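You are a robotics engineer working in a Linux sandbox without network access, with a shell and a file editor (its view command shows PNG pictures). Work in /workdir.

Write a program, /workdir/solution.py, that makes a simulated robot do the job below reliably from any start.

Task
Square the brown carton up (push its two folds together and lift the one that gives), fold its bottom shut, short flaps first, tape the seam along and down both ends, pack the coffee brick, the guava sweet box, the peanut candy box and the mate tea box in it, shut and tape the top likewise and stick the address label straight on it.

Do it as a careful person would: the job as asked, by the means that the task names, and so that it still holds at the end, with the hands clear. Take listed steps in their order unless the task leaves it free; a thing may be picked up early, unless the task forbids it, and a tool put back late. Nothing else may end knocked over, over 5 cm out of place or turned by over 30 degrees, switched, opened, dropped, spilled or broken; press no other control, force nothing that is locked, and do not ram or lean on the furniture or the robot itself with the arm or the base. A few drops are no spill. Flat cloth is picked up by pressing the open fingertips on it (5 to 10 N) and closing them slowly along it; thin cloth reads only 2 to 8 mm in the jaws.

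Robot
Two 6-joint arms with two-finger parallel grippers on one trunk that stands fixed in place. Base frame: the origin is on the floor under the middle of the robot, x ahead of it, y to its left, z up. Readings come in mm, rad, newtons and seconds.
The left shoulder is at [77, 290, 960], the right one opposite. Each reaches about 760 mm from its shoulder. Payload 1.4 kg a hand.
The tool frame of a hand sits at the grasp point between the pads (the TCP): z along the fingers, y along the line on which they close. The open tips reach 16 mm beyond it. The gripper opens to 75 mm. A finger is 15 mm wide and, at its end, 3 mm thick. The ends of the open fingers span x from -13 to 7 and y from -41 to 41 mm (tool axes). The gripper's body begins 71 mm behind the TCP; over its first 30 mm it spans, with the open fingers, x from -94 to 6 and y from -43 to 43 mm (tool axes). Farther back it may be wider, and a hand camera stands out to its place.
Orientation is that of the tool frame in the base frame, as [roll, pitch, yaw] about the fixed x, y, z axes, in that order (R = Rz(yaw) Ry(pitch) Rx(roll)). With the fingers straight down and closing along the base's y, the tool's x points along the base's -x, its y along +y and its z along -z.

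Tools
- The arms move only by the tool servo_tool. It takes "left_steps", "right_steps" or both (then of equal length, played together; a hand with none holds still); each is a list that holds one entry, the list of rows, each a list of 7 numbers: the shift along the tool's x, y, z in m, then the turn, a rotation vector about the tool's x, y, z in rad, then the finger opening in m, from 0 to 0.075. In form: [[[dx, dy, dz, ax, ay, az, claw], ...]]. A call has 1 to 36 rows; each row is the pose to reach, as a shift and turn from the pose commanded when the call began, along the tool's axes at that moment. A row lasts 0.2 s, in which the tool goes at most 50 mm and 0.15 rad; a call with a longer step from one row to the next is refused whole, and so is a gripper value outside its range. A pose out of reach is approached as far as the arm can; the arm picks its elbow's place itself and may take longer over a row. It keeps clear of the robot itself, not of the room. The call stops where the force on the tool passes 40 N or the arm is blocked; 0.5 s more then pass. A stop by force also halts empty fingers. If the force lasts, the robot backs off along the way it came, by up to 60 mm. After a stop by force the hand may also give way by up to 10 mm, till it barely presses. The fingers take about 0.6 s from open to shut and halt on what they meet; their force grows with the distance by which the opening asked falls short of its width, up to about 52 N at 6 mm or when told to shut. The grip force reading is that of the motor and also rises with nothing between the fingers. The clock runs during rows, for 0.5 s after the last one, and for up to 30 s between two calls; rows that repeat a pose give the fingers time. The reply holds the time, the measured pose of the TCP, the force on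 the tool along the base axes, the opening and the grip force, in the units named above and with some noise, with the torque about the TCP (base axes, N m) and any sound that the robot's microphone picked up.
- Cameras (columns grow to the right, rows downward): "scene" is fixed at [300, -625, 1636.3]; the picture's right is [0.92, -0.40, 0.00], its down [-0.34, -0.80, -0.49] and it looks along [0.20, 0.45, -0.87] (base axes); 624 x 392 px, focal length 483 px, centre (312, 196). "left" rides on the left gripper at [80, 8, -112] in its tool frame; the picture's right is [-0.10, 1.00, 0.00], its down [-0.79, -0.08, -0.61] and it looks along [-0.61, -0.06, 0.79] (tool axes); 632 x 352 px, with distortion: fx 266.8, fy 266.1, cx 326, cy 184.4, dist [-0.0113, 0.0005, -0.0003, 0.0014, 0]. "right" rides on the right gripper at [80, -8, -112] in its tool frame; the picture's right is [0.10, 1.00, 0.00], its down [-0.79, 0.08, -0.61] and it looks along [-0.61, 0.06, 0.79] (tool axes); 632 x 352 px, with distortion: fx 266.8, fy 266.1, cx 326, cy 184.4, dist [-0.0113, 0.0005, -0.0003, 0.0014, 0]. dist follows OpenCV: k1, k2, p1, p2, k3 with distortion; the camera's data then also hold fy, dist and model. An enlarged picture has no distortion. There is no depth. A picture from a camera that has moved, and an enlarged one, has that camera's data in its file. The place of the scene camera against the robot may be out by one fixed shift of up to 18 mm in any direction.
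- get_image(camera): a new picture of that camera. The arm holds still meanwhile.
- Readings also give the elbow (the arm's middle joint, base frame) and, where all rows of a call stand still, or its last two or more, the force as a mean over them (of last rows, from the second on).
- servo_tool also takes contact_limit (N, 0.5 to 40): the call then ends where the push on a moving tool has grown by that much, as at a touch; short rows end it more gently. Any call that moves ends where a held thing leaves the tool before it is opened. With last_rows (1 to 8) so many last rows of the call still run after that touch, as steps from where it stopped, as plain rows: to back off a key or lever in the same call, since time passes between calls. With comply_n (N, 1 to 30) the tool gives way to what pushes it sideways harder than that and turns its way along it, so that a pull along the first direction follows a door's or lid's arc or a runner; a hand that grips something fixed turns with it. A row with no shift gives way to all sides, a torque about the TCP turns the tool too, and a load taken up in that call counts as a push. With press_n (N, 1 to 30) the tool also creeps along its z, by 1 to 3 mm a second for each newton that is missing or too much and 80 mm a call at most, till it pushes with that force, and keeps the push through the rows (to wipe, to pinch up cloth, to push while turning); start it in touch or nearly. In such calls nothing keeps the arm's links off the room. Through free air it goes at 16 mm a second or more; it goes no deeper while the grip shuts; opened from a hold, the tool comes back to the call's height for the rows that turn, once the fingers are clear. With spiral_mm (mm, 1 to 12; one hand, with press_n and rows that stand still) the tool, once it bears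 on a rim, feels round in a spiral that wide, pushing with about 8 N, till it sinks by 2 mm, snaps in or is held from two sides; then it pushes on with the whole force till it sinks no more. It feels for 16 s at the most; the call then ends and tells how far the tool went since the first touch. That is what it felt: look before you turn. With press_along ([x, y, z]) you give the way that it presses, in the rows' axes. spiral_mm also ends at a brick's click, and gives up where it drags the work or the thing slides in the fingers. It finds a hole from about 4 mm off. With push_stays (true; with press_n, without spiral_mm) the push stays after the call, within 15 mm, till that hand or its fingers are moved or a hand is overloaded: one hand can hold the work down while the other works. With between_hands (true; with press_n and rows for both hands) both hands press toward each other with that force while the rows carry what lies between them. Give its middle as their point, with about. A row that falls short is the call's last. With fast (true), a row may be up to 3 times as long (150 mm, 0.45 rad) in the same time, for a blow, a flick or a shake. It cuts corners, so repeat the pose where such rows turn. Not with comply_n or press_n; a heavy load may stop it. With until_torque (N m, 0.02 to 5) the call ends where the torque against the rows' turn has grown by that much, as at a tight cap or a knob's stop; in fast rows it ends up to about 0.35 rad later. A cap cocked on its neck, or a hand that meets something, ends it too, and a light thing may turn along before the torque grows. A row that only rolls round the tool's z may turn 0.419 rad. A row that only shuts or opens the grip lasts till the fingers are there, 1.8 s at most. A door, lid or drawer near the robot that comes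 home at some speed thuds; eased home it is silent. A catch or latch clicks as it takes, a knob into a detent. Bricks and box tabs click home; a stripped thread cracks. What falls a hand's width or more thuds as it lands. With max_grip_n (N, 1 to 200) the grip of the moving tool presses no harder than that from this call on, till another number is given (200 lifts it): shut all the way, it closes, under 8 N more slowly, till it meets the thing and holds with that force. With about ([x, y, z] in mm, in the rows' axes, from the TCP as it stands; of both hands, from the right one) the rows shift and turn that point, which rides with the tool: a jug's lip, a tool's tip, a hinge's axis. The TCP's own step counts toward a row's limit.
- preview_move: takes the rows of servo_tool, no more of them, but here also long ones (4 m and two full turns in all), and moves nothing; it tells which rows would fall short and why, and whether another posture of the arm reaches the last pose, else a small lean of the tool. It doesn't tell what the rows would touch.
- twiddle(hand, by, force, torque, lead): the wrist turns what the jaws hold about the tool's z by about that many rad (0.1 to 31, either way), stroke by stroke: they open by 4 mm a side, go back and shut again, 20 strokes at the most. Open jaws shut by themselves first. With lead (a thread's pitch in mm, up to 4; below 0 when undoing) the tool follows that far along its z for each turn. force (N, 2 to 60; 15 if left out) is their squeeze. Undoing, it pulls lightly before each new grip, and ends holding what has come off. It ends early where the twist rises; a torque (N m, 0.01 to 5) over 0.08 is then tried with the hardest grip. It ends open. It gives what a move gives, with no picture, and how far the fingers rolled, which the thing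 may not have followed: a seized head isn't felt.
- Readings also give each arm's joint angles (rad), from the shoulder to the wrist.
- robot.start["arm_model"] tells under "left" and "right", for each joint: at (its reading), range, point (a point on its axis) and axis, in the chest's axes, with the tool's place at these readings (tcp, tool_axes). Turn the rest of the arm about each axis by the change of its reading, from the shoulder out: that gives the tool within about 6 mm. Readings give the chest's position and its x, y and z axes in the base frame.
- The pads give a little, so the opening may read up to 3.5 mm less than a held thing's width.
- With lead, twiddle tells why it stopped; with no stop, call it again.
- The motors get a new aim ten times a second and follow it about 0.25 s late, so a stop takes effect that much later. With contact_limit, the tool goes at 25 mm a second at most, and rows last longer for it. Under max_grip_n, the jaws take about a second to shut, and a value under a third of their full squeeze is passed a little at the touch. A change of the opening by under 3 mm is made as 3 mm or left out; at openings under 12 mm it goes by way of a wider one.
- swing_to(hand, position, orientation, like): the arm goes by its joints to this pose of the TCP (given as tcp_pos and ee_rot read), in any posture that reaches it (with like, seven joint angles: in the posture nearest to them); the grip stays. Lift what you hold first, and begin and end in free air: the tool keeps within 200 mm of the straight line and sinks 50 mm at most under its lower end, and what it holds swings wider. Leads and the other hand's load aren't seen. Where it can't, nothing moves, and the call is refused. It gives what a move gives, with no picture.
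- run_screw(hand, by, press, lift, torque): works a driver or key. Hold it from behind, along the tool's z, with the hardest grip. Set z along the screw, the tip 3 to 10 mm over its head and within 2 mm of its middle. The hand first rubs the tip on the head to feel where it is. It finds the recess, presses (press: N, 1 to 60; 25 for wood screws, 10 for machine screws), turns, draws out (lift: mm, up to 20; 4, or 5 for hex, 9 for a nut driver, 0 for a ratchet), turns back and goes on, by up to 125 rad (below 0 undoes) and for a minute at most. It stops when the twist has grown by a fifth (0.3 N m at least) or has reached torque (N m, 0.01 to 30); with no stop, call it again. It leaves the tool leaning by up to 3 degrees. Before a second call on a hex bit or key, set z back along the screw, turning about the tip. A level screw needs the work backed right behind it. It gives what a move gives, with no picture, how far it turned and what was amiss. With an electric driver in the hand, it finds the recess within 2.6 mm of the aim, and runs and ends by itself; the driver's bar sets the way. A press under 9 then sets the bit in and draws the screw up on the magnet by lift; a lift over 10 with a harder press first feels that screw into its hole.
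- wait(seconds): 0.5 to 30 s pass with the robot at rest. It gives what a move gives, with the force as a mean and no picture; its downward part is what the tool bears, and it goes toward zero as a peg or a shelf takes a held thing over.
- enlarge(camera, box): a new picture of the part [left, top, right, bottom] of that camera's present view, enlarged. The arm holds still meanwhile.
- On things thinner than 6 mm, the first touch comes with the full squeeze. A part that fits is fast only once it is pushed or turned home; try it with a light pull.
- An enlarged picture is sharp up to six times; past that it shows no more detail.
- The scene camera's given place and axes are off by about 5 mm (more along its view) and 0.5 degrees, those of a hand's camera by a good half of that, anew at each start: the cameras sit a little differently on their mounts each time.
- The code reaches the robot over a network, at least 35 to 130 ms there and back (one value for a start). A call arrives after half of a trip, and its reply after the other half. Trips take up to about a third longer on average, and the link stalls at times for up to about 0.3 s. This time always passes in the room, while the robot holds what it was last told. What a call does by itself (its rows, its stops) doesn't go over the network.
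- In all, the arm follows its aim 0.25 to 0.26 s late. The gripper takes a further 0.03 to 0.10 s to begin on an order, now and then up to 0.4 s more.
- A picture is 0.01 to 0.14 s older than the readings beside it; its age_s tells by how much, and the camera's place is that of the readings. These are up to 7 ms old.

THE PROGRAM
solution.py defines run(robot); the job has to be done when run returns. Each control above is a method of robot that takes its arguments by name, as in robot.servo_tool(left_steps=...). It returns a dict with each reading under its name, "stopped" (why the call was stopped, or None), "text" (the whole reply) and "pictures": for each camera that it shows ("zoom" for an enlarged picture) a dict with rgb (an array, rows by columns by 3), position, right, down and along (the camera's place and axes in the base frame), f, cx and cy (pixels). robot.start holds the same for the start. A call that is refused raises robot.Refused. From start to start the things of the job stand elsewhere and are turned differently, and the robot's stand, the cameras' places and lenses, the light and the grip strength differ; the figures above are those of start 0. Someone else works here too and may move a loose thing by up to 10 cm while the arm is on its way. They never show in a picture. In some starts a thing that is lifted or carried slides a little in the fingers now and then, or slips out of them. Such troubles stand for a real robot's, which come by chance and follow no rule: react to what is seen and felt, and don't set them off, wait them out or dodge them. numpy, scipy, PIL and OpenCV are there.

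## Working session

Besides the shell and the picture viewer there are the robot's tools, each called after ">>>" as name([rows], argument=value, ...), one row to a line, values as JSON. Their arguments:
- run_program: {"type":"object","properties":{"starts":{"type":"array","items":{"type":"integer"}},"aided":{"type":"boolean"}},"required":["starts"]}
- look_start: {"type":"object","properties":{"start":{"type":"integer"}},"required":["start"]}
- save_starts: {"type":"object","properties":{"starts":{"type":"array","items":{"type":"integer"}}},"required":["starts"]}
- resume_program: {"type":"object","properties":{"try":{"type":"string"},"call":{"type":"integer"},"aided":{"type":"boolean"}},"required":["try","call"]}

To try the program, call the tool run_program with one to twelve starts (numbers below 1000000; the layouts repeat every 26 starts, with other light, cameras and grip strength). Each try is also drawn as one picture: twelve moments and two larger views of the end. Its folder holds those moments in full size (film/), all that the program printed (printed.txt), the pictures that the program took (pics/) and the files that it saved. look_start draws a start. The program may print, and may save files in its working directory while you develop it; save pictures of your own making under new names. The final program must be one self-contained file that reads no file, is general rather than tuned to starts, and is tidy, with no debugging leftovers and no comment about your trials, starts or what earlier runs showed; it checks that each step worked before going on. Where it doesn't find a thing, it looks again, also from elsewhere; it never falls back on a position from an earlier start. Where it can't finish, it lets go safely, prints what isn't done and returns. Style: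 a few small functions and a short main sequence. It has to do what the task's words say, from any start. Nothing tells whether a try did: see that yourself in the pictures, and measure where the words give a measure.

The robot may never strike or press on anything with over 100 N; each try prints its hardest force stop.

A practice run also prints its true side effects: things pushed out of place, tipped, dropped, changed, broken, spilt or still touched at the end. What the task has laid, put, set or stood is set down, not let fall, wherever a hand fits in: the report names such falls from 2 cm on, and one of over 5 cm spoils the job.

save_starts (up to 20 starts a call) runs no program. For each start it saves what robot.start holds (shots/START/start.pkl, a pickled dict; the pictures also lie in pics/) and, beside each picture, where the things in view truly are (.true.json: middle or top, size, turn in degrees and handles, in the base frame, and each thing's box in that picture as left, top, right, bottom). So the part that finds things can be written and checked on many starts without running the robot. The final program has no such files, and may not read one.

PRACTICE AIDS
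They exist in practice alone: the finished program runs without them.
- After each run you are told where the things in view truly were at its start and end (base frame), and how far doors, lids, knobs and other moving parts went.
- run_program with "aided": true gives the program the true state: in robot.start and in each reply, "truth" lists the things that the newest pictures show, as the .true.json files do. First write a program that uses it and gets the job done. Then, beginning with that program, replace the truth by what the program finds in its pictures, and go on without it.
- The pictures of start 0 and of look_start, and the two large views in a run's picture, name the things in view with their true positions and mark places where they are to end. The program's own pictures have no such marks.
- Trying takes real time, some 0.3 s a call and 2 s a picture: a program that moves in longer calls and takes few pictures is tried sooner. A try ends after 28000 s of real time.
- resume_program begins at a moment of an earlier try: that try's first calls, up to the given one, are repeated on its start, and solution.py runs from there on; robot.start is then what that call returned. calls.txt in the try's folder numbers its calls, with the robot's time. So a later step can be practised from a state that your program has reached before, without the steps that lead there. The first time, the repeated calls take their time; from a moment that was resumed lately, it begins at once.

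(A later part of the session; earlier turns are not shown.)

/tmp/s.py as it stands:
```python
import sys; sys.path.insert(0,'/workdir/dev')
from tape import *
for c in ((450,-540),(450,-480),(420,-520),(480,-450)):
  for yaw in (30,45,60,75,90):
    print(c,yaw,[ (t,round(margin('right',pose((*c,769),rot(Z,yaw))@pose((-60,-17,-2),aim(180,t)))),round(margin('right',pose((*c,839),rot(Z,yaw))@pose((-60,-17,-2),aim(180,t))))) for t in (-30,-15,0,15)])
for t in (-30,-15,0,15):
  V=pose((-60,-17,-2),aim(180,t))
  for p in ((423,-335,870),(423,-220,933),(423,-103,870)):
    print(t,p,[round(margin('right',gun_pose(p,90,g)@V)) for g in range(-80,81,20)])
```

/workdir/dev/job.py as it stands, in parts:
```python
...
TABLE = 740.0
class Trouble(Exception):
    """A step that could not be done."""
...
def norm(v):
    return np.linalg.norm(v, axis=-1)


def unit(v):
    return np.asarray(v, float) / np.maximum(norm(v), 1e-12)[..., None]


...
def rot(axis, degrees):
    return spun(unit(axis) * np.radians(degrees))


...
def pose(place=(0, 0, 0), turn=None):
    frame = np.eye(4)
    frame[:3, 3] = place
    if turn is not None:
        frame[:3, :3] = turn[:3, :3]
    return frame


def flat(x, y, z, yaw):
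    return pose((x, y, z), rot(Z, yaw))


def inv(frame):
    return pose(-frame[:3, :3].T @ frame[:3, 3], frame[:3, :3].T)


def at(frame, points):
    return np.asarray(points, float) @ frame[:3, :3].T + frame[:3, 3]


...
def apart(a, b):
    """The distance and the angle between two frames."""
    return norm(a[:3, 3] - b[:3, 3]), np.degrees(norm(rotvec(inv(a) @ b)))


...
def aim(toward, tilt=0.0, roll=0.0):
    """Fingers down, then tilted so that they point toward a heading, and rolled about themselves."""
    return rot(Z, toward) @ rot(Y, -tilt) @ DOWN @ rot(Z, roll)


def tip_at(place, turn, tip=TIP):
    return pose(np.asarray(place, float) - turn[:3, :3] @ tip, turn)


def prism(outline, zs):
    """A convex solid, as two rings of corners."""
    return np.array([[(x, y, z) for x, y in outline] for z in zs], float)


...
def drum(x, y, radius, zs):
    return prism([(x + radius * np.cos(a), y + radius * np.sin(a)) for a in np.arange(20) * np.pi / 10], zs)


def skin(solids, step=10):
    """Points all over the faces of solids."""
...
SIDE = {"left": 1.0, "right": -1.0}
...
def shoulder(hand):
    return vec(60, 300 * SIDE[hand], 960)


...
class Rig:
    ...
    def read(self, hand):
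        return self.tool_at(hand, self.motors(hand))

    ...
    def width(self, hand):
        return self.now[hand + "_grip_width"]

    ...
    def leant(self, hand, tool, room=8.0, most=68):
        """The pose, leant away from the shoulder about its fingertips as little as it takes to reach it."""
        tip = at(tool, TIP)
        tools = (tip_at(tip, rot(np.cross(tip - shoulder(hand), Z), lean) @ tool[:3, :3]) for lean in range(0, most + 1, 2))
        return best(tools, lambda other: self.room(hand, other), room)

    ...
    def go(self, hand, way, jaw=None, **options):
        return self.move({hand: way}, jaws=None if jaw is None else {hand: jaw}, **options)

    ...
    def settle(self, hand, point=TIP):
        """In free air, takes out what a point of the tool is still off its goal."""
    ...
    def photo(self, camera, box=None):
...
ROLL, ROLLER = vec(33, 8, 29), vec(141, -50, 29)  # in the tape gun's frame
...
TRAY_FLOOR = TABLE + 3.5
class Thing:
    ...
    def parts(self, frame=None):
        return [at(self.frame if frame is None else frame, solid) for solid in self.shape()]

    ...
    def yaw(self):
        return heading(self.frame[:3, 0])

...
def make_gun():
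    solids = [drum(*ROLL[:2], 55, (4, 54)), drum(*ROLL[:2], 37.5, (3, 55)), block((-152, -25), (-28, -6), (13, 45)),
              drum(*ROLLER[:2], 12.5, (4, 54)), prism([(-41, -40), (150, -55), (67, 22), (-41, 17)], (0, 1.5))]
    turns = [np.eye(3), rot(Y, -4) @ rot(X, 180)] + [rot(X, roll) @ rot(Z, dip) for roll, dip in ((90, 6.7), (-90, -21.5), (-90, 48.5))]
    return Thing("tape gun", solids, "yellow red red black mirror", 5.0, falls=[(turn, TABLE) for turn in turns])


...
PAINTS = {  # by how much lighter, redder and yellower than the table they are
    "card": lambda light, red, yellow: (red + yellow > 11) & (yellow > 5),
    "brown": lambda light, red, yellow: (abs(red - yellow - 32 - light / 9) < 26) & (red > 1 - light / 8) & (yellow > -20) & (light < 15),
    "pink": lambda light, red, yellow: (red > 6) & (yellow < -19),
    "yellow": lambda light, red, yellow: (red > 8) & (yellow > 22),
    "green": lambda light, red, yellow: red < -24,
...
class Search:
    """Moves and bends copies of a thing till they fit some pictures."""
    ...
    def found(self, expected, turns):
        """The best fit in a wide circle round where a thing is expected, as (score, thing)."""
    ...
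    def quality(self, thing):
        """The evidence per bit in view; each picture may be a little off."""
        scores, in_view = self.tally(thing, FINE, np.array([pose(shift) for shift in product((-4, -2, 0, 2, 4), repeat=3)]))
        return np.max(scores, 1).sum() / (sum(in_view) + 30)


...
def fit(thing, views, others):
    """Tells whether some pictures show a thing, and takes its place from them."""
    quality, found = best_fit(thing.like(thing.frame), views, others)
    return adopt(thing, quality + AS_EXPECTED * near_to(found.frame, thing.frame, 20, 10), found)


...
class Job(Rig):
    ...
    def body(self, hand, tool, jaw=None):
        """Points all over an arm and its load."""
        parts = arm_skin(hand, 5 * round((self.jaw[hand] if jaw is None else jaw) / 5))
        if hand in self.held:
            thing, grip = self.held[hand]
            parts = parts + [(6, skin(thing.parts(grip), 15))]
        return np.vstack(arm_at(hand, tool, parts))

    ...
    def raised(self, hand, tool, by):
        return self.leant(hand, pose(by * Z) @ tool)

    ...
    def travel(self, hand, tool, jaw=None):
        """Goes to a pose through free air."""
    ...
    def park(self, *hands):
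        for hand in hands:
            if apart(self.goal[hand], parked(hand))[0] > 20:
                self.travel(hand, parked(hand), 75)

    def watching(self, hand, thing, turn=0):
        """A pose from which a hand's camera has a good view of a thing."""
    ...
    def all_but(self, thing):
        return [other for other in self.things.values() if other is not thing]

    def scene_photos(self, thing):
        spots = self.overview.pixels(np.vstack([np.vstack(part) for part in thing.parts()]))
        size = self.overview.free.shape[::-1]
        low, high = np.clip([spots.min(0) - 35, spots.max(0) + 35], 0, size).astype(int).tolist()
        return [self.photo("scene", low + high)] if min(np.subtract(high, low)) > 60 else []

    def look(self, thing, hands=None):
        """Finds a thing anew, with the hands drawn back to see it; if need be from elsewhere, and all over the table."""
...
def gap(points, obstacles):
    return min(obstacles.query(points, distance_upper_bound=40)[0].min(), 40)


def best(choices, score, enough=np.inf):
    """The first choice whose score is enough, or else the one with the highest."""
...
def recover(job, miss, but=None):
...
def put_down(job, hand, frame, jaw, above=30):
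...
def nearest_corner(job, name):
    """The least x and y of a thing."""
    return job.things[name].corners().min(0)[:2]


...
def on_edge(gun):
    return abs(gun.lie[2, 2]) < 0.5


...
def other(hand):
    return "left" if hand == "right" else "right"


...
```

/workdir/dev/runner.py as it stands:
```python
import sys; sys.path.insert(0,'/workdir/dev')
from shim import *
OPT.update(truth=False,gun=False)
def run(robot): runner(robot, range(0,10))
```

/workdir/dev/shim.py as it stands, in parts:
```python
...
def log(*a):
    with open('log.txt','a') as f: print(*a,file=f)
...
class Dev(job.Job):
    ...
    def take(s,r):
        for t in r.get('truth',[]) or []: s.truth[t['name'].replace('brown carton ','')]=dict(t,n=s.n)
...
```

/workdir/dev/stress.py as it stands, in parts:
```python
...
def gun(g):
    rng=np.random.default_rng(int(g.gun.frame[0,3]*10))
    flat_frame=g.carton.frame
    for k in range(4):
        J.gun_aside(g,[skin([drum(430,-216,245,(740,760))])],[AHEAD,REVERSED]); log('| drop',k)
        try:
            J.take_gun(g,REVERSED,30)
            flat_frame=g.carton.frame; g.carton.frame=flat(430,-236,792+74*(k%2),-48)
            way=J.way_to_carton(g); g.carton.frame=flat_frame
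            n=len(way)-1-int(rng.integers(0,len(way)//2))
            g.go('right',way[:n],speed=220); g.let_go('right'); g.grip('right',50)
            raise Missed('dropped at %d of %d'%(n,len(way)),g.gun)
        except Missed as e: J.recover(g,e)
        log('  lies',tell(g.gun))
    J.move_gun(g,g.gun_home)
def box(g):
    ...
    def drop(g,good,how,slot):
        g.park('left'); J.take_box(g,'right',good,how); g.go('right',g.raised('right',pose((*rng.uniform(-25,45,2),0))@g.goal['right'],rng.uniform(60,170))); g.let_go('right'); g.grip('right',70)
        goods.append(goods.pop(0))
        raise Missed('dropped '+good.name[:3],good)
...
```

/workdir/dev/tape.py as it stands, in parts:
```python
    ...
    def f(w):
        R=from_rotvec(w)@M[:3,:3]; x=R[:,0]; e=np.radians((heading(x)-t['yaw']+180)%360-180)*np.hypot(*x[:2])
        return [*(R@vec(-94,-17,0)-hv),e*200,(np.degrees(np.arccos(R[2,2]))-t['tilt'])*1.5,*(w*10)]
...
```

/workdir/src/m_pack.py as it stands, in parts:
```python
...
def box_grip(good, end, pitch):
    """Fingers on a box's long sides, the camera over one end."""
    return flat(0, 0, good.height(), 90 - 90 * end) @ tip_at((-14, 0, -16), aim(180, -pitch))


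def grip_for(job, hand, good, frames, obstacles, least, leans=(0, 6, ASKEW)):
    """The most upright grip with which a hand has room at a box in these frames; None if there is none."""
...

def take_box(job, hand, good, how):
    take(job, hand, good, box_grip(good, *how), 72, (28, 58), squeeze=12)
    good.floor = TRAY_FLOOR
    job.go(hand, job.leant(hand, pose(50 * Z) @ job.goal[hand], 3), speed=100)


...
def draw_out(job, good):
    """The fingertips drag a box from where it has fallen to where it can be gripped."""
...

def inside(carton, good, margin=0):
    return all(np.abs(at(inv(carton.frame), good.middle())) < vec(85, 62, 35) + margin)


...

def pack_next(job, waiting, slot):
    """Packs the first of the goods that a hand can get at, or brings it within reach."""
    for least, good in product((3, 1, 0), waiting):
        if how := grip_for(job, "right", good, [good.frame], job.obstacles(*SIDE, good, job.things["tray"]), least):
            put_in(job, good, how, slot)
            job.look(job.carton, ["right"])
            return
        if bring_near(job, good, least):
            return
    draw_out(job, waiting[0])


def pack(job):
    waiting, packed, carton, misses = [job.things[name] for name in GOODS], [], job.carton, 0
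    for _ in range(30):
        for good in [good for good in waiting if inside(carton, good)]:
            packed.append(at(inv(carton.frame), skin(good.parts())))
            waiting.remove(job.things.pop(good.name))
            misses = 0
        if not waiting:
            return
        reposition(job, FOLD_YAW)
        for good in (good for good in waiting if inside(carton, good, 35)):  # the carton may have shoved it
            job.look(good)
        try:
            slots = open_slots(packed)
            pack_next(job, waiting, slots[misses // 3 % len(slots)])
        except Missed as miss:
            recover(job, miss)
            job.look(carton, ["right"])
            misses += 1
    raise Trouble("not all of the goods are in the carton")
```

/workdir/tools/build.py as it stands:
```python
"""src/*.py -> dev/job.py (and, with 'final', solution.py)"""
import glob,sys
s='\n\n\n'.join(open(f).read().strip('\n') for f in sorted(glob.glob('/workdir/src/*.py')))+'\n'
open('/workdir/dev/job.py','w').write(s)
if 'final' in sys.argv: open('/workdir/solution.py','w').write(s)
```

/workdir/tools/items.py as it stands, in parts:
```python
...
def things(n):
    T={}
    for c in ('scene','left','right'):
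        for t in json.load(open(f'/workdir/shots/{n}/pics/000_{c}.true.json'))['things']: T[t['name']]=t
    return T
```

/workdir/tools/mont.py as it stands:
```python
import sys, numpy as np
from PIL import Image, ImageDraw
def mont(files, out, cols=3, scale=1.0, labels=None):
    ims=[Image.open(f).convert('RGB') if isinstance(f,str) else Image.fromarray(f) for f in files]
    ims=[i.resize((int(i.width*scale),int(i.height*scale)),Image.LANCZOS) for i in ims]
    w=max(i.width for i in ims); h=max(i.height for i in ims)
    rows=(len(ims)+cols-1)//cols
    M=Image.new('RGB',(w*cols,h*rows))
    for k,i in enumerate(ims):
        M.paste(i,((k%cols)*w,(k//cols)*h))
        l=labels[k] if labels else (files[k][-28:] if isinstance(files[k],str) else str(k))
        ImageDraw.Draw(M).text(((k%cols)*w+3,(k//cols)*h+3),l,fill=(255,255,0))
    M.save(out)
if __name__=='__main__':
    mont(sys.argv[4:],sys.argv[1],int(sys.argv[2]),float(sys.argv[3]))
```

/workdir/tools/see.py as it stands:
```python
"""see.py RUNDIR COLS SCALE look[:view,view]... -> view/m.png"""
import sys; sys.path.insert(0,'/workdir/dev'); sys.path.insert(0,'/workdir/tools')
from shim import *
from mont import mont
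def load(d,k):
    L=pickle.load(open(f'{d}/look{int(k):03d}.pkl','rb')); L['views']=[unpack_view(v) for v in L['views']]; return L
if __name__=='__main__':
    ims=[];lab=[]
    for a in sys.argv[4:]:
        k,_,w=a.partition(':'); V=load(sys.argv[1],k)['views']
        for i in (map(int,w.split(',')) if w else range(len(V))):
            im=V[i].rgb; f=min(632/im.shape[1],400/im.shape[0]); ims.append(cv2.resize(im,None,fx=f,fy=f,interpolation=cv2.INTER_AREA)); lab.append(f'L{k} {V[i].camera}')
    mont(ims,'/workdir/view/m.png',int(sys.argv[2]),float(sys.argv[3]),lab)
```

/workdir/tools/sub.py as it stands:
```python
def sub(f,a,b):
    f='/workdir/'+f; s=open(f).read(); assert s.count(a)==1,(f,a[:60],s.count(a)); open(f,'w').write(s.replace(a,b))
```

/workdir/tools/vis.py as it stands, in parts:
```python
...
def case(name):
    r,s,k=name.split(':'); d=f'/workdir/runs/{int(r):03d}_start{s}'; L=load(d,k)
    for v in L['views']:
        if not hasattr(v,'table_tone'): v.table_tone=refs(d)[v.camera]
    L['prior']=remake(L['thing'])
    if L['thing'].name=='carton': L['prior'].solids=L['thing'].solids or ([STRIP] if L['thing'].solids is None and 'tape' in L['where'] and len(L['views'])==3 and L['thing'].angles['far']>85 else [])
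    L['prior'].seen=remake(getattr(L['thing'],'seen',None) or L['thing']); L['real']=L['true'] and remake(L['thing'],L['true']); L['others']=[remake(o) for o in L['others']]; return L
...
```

```bash
cd /workdir && python3 tools/s.py 117 | cut -c1-300; cp dev/runner.py solution.py; cd tools; cat > evq.py <<'E'
from vis import *
import shim,job as J
def variant(k):
    g=make_gun(); PAINTS['mirror']=lambda light,red,yellow: red+yellow<8
    if k&1:
        n=rot(Z,41.5)@X; a,b=(ROLL+55*n)[:2],(ROLLER+12.5*n)[:2]
        g.solids+= [prism([a-n[:2],b-n[:2],b,a],(5,53)),drum(*ROLLER[:2],13,(6,52))]; g.paints+=['yellow','yellow']
    if k&2: PAINTS['mirror']=lambda light,red,yellow: abs(red+yellow)+abs(light)/2>15
    if k&4: g.paints=[p if p!='yellow' else 'tape' for p in g.paints]; PAINTS['tape']=lambda light,red,yellow:(red>8)&(yellow>10)
    return g
cases=['116:12:11','116:12:12','116:12:13','116:12:29','116:15:6','116:15:7','116:15:17','116:15:35','116:3:12','116:3:21','116:3:33','108:67:54','116:12:1','116:12:2','116:15:1','116:15:2','116:3:1','116:3:2','108:52:1','108:54:1','108:56:1','108:61:2']
for n in cases:
    L=case(n); t=L['prior']; o=[]
    if t.name!='tape gun': continue
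    for k in (0,1,2,3,7):
        g=variant(k); g.frame,g.lie,g.seen=t.frame,t.lie,None
        S=Search(g,L['views'],L['others']); f=S.found(g,(0,))[1]; o.append('%2.0f(%3.0f)'%(100*S.quality(f),apart(f.frame,t.frame)[0]))
    print(n,on_edge(t),*o,flush=True)
E
python3 evq.py
```

```text
== 117_start12 |0@67 t.cof bn t.cof 
 # 94 pack_next heard: thud ; <Once more, as dropped cof.> 
  L4@100 R.cof coffee (405,-93,744) y6 t0 e(-1,2,4) q22  R.cof t.gua 
 # 113 pack_next heard: thud ; <Once more, as dropped gua.> R.gua R.gua 
  L9@128 draw_out peanut (482,93,744) y88 t0 e(-3,4,0) y-3 q34  draw_out draw_out draw_out draw_out draw_out draw_out draw_out draw_out draw_out draw_out 
 real 560 s, sim 476 s, 209 calls ;
== 117_start22 |0@67 
  L1@70 t.cof coffee (426,-49,744) y12 t0 e(14,2,0) q23  
  L2@73 t.cof coffee (426,-48,744) y11 t0 e(14,3,0) q20  
 # 81 pack_next heard: thud ; <Once more, as dropped cof.> 
  L3@87 R.cof coffee (433,-43,744) y7 t0 e(-1,-19,-16) y-9 q21  
  L4@90 R.cof coffee LIE(0,1,0) (444,-39,744) y6 t0 e(10,-15,-16) y-10 q12  t.gua bn t.gua 
 # 119 pack_next heard: thud ; <Once more, as dropped gua.> R.gua R.gua 
  L10@132 t.pea peanut (411,36,744) y9 t0 e(14,2,0) q35  
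  L11@135 t.pea peanut (411,36,744) y9 t0 e(14,2,0) q32  
 # 139 take_box>take:1222 stopped in row 2 (right hand): the force on the tool changed by as much as was asked; the commanded pose now lies on the row' ; <fingers didn't get hold of the peanut candy box.> R.pea 
  L13@151 t.pea peanut (411,36,744) y8 t0 e(14,2,0) q35  
  L14@154 t.pea peanut (411,35,744) y8 t0 e(14,1,0) q33  
 # 158 take_box>take:1222 stopped in row 2 (right hand): the force on the tool changed by as much as was asked; the commanded pose now lies on the row' ; <fingers didn't get hold of the peanut candy box.> R.pea 
  L16@170 t.pea peanut (411,35,744) y8 t0 e(14,1,0) q35  
  L17@173 t.pea peanut (411,36,744) y9 t0 e(14,2,0) q34  
 # 181 pack_next heard: thud ; <Once more, as dropped pea.> R.pea R.pea t.mat bn 
  L22@211 t.mat mate (433,38,744) y-1 t0 e(13,1,0) q39  
  L23@214 t.mat mate (432,39,744) y-1 t0 e(12,2,0) q38  <Once more, as dropped mat.> R.mat R.mat 
  L26@235 t.cof coffee LIE(0,1,0) (440,-34,744) y7 t0 e(9,-3,0) q20  
 # 239 take_box>take:1222 stopped in row 2 (right hand): the force on the tool changed by as much as was asked; the commanded pose now lies on the row' ; <fingers didn't get hold of the coffee brick.> 
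  L27@247 R.cof coffee (433,-33,744) y10 t0 e(2,-2,0) y4 q28  
  L28@255 draw_out coffee (458,-48,744) y8 t0 e(0,1,0) q19  
  L29@259 t.cof coffee (472,-48,744) y6 t0 e(14,1,0) q20  
  L30@262 t.cof coffee (473,-47,744) y8 t0 e(15,2,0) q18  
 # 266 take_box>take:1222 stopped in row 2 (right hand): the force on the tool changed by as much as was asked; the commanded pose now lies on the row' ; <fingers didn't get hold of the coffee brick.> 
  L31@274 R.cof coffee (458,-47,744) y11 t0 e(0,2,0) y4 q15  
  L32@278 t.cof coffee (472,-47,744) y6 t0 e(14,2,0) q21  
  L33@281 t.cof coffee (472,-47,744) y7 t0 e(14,2,0) q19  
 # 285 take_box>take:1222 stopped in row 2 (right hand): the force on the tool changed by as much as was asked; the commanded pose now lies on the row' ; <fingers didn't get hold of the coffee brick.> 
  L34@293 R.cof coffee (456,-47,744) y10 t0 e(-2,2,0) y3 q14  
  L35@297 t.cof coffee (471,-47,744) y6 t0 e(13,2,0) q21  
  L36@300 t.cof coffee (472,-47,744) y6 t0 e(14,2,0) q19  
 # 304 take_box>take:1222 stopped in row 2 (right hand): the force on the tool changed by as much as was asked; the commanded pose now lies on the row' ; <fingers didn't get hold of the coffee brick.> 
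  L37@312 R.cof coffee (457,-47,744) y10 t0 e(0,2,0) y3 q16  
  L38@316 t.cof coffee (472,-47,744) y7 t0 e(15,2,0) q21  
  L39@319 t.cof coffee (472,-47,744) y7 t0 e(15,2,0) q20  
 # 322 take_box>take:1222 stopped in row 2 (right hand): the force on the tool changed by as much as was asked; the commanded pose now lies on the row' ; <fingers didn't get hold of the coffee brick.> 
  L40@330 R.cof coffee (456,-47,744) y8 t0 e(-1,2,0) q16  
 real 682 s, sim 604 s, 330 calls ;
== 117_start5 |0@67 t.cof 
 # 76 pack_next heard: thud ; <Once more, as dropped cof.> R.cof R.cof t.gua <Once more, as dropped gua.> 
  L5@101 R.gua guava (341,-13,744) y68 t0 e(6,-2,-18) y-9 q26  
  L6@104 R.gua guava (334,-11,744) y77 t0 e(-1,0,-18) q19  t.pea <Once more, as dropped pea.> R.pea 
  L9@124 R.pea peanut (411,94,744) y78 t0 e(3,-1,-6) y-8 q14  t.mat 
 # 134 pack_next heard: thud ; <Once more, as dropped mat.> R.mat R.mat t.cof 
 # 155 pack_next heard: thud ; <Once more, as dropped cof.> R.cof 
  L15@164 R.cof coffee (324,83,744) y-92 t0 e(1,-2,-6) y-4 q18  t.gua bn t.gua <Once more, as dropped gua.> 
  L19@196 R.gua guava LIE(0,1,0) (334,0,744) y101 t0 e(-1,0,-8) q41  
  L20@199 R.gua guava LIE(0,1,0) (334,0,744) y102 t0 e(-1,0,-8) q30  t.pea 
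 # 210 pack_next heard: thud ; <Once more, as dropped pea.> R.pea 
  L23@218 R.pea peanut (398,74,744) y88 t0 e(0,-3,-4) y-5 q19  t.mat t.mat <Once more, as dropped mat.> R.mat R.mat t.cof 
 # 251 pack_next heard: thud ; <Once more, as dropped cof.> 
  L29@256 R.cof coffee (401,69,744) y-94 t0 e(62,-30,-12) y-38 q18  
  L30@259 R.cof coffee LIE(0,1,0) (338,98,744) y-58 t0 e(-1,-1,-12) q20  
  L31@263 R.cof coffee LIE(0,1,0) (337,92,744) y-53 t0 e(-2,-7,-12) y3 q31  
  L32@271 draw_out guava LIE(0,1,0) (342,1,744) y100 t0 e(-1,-1,-8) q39  
  L33@279 draw_out guava LIE(0,1,0) (342,2,744) y101 t0 e(-1,0,-8) q41  
  L34@283 t.gua guava LIE(0,1,0) (342,2,744) y101 t0 e(-1,0,-8) q47  <Once more, as dropped gua.> 
  L35@296 R.gua guava (341,1,744) y122 t0 e(3,-12,-26) y-4 q33  
  L36@299 R.gua guava LIE(0,1,0) (356,1,744) y127 t0 e(18,-12,-26) q23  draw_out 
 real 684 s, sim 596 s, 308 calls ;
Traceback (most recent call last):
  File "/workdir/tools/evq.py", line 17, in <module>
    S=Search(g,L['views'],L['others']); f=S.found(g,(0,))[1]; o.append('%2.0f(%3.0f)'%(100*S.quality(f),apart(f.frame,t.frame)[0]))
                                          ~~~~~~~^^^^^^^^
  File "/workdir/dev/job.py", line 897, in found
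    rough = [pair for turn in turns for pair in self.shifted(expected.turned(turn), COARSE, 120, (-10, 0, 10), 10, 3)]
                                                ~~~~~~~~~~~~^^^^^^^^^^^^^^^^^^^^^^^^^^^^^^^^^^^^^^^^^^^^^^^^^^^^^^^^^
  File "/workdir/dev/job.py", line 877, in shifted
    scores, found = sum(self.tally(thing, scale, moves)[0]) - 0.02 * norm(shifts), []
                        ~~~~~~~~~~^^^^^^^^^^^^^^^^^^^^^
  File "/workdir/dev/job.py", line 867, in tally
    corners, mesh = thing.corners(), self.meshes[len(thing.shape())]
                                     ~~~~~~~~~~~^^^^^^^^^^^^^^^^^^^^
KeyError: 5
```

```bash
cd /workdir && grep -E "^ *(13[6-9]|15[6-8]|17[5-8]|26[4-6]|28[4-5]) " runs/117_start22/trace.txt | cut -c1-200; grep -c "take:.*stopped in row" runs/10[2-8]_*/log.txt | grep -v ":0"; sed -i 's/g.frame,g.lie,g.seen=t.frame,t.lie,None/g.frame,g.lie,g.seen=t.frame,t.lie,None/' tools/evq.py; grep -n "solids" dev/shim.py | head
```

```text
136 t258 take:1220 |r (421,36,804) e(-4,-2,0) F(0,0,1) w72  
137 t259 take:1221 |r (422,36,805) e(-3,-2,1) F(-3,-3,0) w72  
138 t260 take:1221 |r (426,37,803) e(0,-1,-1) F(1,1,0) w72  
139 t262 take:1222 |r (427,38,786) e(1,0,21) F(1,1,6) w72  
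156 t291 take:1221 |r (421,34,805) e(-4,-3,1) F(-3,-4,0) w72  
157 t292 take:1221 |r (423,36,804) e(-2,-2,0) F(0,1,0) w72  
158 t294 take:1222 |r (425,38,787) e(1,1,21) F(-3,-4,0) w72  
175 t324 take:1221 |r (423,36,806) e(-2,-2,2) F(-3,-3,0) w72  
176 t325 take:1221 |r (425,37,805) e(0,-1,1) F(-3,-3,-1) w72  
177 t327 take:1222 |r (428,38,763) e(2,0,-3) F(-4,-3,0) w72  
178 t330 take:1223 |r (429,38,761) e(4,0,-4) F(-1,-1,0) w45  
264 t482 take:1221 |r (484,-47,808) e(-4,-2,2) F(-3,-2,0) w72  
265 t483 take:1221 |r (484,-48,806) e(-3,-2,0) F(-4,-2,-1) w72  
266 t485 take:1222 |r (487,-45,794) e(-1,0,26) F(-1,-2,3) w72  
284 t519 take:1221 |r (485,-47,807) e(-1,-1,1) F(-4,-2,0) w72  
285 t521 take:1222 |r (485,-45,794) e(-1,1,26) F(-4,-2,1) w72  
runs/102_start68/log.txt:1
runs/103_start68/log.txt:1
19:    if s.name=='tape gun': s.solids,s.paints=NEW[s.name].solids,NEW[s.name].paints
```

```bash
cd /workdir && for f in $(grep -l "changed by as much" runs/09*/log.txt runs/1[01]*/log.txt); do d=$(dirname $f); for n in $(grep "changed by as much" $f | awk '{print $2}'); do echo -n "$(basename $d) "; grep -E "^ *$n " $d/trace.txt | cut -c1-150; done; done 2>/dev/null | head -40; grep -h "changed by as much" runs/117_start22/log.txt | head -1; grep -n "line\[:170\]" dev/shim.py | cut -c1-30
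```

```text
090_start26 389 t819 take:1181 |r (375,-69,839) e(10,-26,78) F(-3,-2,0) w72 
090_start41 421 t930 put_in:1802 |r (402,-242,790) e(1,-1,15) F(0,1,-2) w45 
099_start47 577 t1265 take:1205 |l (539,1,851) e(-1,-2,35) F(-2,1,7) w35 
102_start66 335 t837 put_in:1883 |r (466,-244,775) e(0,0,6) F(-4,-1,0) w48 
102_start68 499 t1235 take:1208 |l (500,112,796) e(24,-11,31) F(-1,2,9) w72 
102_start68 544 t1335 put_in:1883 |r (466,-187,774) e(-1,3,2) F(1,0,4) w45 
103_start53 341 t761 put_in:1884 |r (453,-238,774) e(2,-1,3) F(0,1,4) w48 
103_start58 561 t1187 put_in:1884 |r (460,-185,800) e(3,3,36) F(2,-1,-2) w50 
103_start58 662 t1384 put_in:1884 |r (403,-255,782) e(0,-4,14) F(0,1,3) w46 
103_start58 696 t1453 put_in:1884 |r (399,-251,783) e(0,-3,16) F(-2,-1,3) w45 
103_start58 748 t1568 put_in:1884 |r (400,-250,784) e(2,-3,14) F(1,0,3) w49 
103_start58 781 t1639 put_in:1884 |r (400,-251,784) e(2,-2,17) F(-2,-1,2) w49 
103_start68 425 t927 take:1209 |l (503,104,800) e(25,-14,35) F(0,0,6) w72 
108_start54 446 t1039 put_in:1906 |r (394,-188,773) e(1,3,4) F(1,-1,3) w49   *mate (394,-167,760) y95 t0
117_start22 139 t262 take:1222 |r (427,38,786) e(1,0,21) F(1,1,6) w72  
117_start22 158 t294 take:1222 |r (425,38,787) e(1,1,21) F(-3,-4,0) w72  
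117_start22 239 t434 take:1222 |r (455,-33,794) e(1,0,19) F(-1,-3,3) w72  
117_start22 266 t485 take:1222 |r (487,-45,794) e(-1,0,26) F(-1,-2,3) w72  
117_start22 285 t521 take:1222 |r (485,-45,794) e(-1,1,26) F(-4,-2,1) w72  
117_start22 304 t555 take:1222 |r (485,-46,794) e(-1,0,26) F(-1,-2,4) w72  
117_start22 322 t590 take:1222 |r (481,-45,794) e(-5,0,27) F(-4,-2,0) w72  
  # 139 take_box>take:1222 stopped in row 2 (right hand): the force on the tool changed by as much as was asked; the commanded pose now lies on the row's line, as far along as the tool got
98:            if name not in(
```

```bash
cd /workdir && python3 tools/see.py runs/117_start22 2 1 11 33 && grep -E "^ *(13[0-5]|27[6-9]|28[0-3]|28[6-9]) " runs/117_start22/trace.txt | cut -c1-200
```

```text
130 t255 take:1211 |r (408,37,821) e(-2,0,1) F(-2,-1,0) w72  
133 t256 take:1211 |r (419,34,821) e(-6,-4,0) F(-1,-1,0) w72  
276 t512 take:1211 |r (463,-44,819) e(-9,1,-3) F(-2,-1,0) w72  
279 t514 take:1211 |r (477,-47,820) e(-9,-1,-3) F(0,0,0) w72  
282 t517 take:1220 |r (478,-48,800) e(-8,-2,-6) F(2,0,0) w72  
283 t518 take:1221 |r (483,-48,809) e(-3,-2,3) F(-3,-2,1) w72  
287 t523 withdraw:1202 |r (479,-46,793) e(-6,-1,-1) F(2,1,2) w75   *mate LIE(0,1,0) (430,-3,749) y14 t0
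288 t525 withdraw:1203 |r (483,-46,871) e(-3,0,-2) F(-1,0,-1) w75  
289 t530 park:1106 |r (198,-492,929) e(-2,-2,-1) F(0,-1,0) w75  
```

View /workdir/view/m.png

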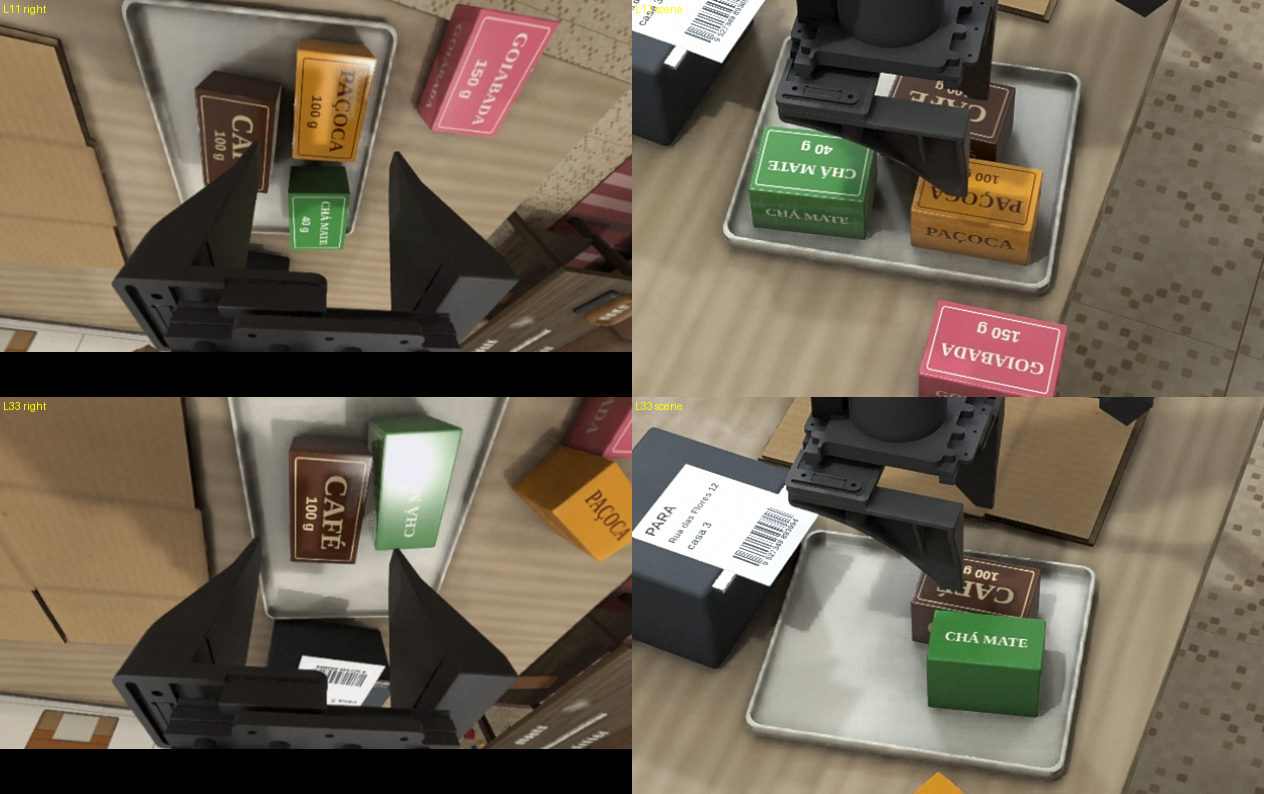

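```bash
cd /workdir/tools && python3 - <<'E'
from sub import sub
s=open('/workdir/src/m_pack.py').read()
a=s.index('def take_box('); b=s.index('def inside(')
new='''def around(job, good):
    return job.obstacles(*SIDE, good, job.things["tray"])


def take_box(job, hand, good, how):
    grip, obstacles = box_grip(good, *how), around(job, good)
    jaw = best((72, 67, 62), lambda jaw: gap(job.body(hand, good.frame @ grip, jaw), obstacles), 7)
    take(job, hand, good, grip, jaw, (28, 58), squeeze=12)
    good.floor = TRAY_FLOOR
    job.go(hand, job.leant(hand, pose(50 * Z) @ job.goal[hand], 3), speed=100)


def level_place(job, good, place):
    """The place lowered on the tray's floor or the table; None if the tray's rim or the table's edge is in the way."""
    corners = np.abs(at(inv(job.things["tray"].frame), np.vstack(good.parts(place)[0])))[:, :2] - (100, 85)
    on_tray, beside = corners.max() < -8, corners.min(0).max() > 14 and place[0, 3] > nearest_corner(job, "tray")[0] + 5
    if on_tray or beside:
        return pose((*place[:2, 3], TABLE + 4 * on_tray), place)


def free_places(job, good, obstacles):
    """Places with room for a box, those nearest to the right shoulder first."""
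    spots = sorted(product(range(300, 481, 20), range(-120, 141, 20)), key=lambda spot: norm(spot - shoulder("right")[:2]))
    places = (level_place(job, good, flat(*spot, TABLE, yaw)) for spot, yaw in product(spots, (135, 90, 0)))
    return [place for place in places if place is not None and gap(skin(good.parts(place)), obstacles) > 18]


def bring_near(job, good, least):
    """The left hand sets a box where the right one can take it. Tells whether there was such a place."""
    obstacles = around(job, good)
    if not grip_for(job, "left", good, [good.frame], obstacles, least):
        return False
    for (lean, room), place in product(((2, 7), (6, 5), (6, 3)), free_places(job, good, obstacles)):
        if grip_for(job, "right", good, [place], obstacles, room, [lean]):
            for turned in (place, place @ flat(0, 0, 0, 180)):
                if how := grip_for(job, "left", good, [good.frame, turned], obstacles, least):
                    job.park("right")
                    take_box(job, "left", good, how)
                    put_down(job, "left", turned, job.width("left") + 17, above=45)
                    job.look(good)
                    return True
    return False


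def shove(job, good):
    """The fingertips push a box out of a place where it can't be gripped. Tells whether they could get behind it."""
    obstacles, everything, middle = around(job, good), job.obstacles(*SIDE), good.middle()
    tilted = level_place(job, good, good.frame) is None

    def worth(push):
        place = pose(push) @ good.frame
        gripped = any(grip_for(job, hand, good, [place], obstacles, 3, [6]) for hand in SIDE)
        gaps = [min(gap(skin(good.parts(pose(share * push) @ good.frame)), obstacles), 12) for share in (0.5, 1)]
        return 20 * gripped + sum(gaps) - norm(middle + push - job.things["tray"].middle()) / 5

    def way(push, hand, toward, tilt):
        start = middle + (((good.corners() - middle) @ unit(push)).min() - 16) * unit(push)
        turn = job.leant(hand, tip_at(start, aim(toward, tilt)))[:3, :3]
        return [tip_at(start, turn), tip_at(start + push + 12 * unit(push), turn)]

    def ease(how):
        start, end = way(*how)
        return min(job.ease(how[1], [start, start @ pose(-50 * Z)], everything, 0), job.ease(how[1], [end], obstacles, 0))

    pushes = [rot(Z, good.yaw() + angle) @ (length * X) for angle, length in product(range(0, 360, 45), (25, 45, 70))]
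    pushes = [push for push in pushes if level_place(job, good, pose(push) @ good.frame) is not None
              or tilted and push @ (job.things["tray"].middle() - middle) > 0]
    for push in sorted(pushes, key=worth, reverse=True):
        how = best(product([push], SIDE, range(0, 360, 45), (0, 30, -30)), ease, 3)
        if ease(how) > 0:
            hand, (start, end) = how[1], way(*how)
            job.park(other(hand))
            job.travel(hand, start @ pose(-50 * Z), 0)
            job.settle(hand)
            if job.go(hand, start, contact_limit=10):
                job.go(hand, end, speed=40)
            job.go(hand, job.raised(hand, pose(-8 * unit(push)) @ job.goal[hand] @ pose(-50 * Z), 10), speed=80)
            good.frame, good.upset = pose(push) @ good.frame, True
            job.look(good)
            return True
    return False


'''
open('/workdir/src/m_pack.py','w').write(s[:a]+new+s[b:])
sub('src/m_pack.py',"""[good.frame], job.obstacles(*SIDE, good, job.things["tray"]), least):""","""[good.frame], around(job, good), least):""")
sub('src/m_pack.py',"""    draw_out(job, waiting[0])
""","""    if not any(shove(job, good) for good in waiting):
        raise Trouble(f"no hand can get at the {waiting[0].name}")
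    review(job, waiting)
""")
sub('src/m_pack.py',"""def pack_next(""",'''def review(job, goods):
    """Finds the goods and their tray anew, as one may have moved another."""
    tray = job.things["tray"]
    job.travel("left", job.watching("left", tray), 75)
    views = [job.photo("left")] + job.scene_photos(tray)
    for thing in (*goods, tray):
        fit(thing, views, job.all_but(thing))


def pack_next(''')
sub('src/m_pack.py',"""            recover(job, miss)
            job.look(carton, ["right"])
""","""            recover(job, miss)
            job.look(carton, ["right"])
            review(job, [good for good in waiting if not inside(carton, good)])
""")
sub('dev/stress.py',"""        except Missed as e: J.recover(g,e)
def run""","""        except Missed as e: J.recover(g,e); J.review(g,goods)
        except Trouble as e: log(str(e)); goods.append(goods.pop(0))
def run""")
sub('dev/stress.py',"rng.uniform(60,170)","rng.uniform(20,170)")
sub('tools/evq.py',"    return g\n","    shim.NEW['tape gun']=g; return g\n")
E
python3 build.py; sed -e 's/gun if int.*else box/box/' ../dev/stress.py > ../solution.py; python3 evq.py
```

```text
116:12:11 False  5(158)  0(158)  4(202)  5(202)  7(201)
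116:12:12 True 28(  2) 32(  2) 34(  1) 38(  1) 40(  1)
116:12:13 True 20(  3) 34(  4) 21(  5) 35(  3) 38(  3)
116:12:29 False  5(176) -1(174)  1(176) -0(175)  2(175)
116:15:6 True 20(  4) 27(  3) 29(  3) 33(  4) 37(  3)
116:15:7 True 13(  1) 28(  1) 15(  1) 28(  1) 34(  1)
116:15:17 True 23(  3) 27(  5) 33(  3) 35(  3) 37(  3)
116:15:35 True 26(  1) 32(  2) 31(  3) 36(  2) 37(  2)
116:3:12 True 20(  5) 29(  5) 26(  7) 34(  6) 36(  7)
116:3:21 True 20(  4) 29(  4) 26(  5) 34(  5) 36(  5)
116:3:33 True 19(  4) 28(  4) 26(  4) 33(  4) 35(  5)
108:67:54 True 26(  2) 29(  1) 33(  3) 35(  2) 38(  2)
116:12:1 False 37(  5) 40(  5) 38(  5) 41(  5) 42(  5)
116:12:2 False 35(  5) 38(  5) 40(  5) 42(  4) 43(  4)
116:15:1 False 31(  1) 36(  1) 33(  1) 38(  1) 39(  1)
116:15:2 False 34(  6) 36(  6) 39(  6) 41(  6) 42(  6)
116:3:1 False 31(  4) 35(  5) 33(  4) 37(  4) 39(  4)
116:3:2 False 32(  6) 34(  7) 37(  6) 39(  7) 41(  7)
108:52:1 False 31(  5) 33(  6) 34(  2) 37(  2) 40(  2)
108:54:1 False 30(  3) 35(  3) 35(  2) 39(  2) 40(  2)
108:56:1 False 30(  0) 33(  1) 32(  1) 35(  1) 38(  1)
108:61:2 False 37(  6) 39(  6) 40(  6) 42(  6) 44(  6)
```

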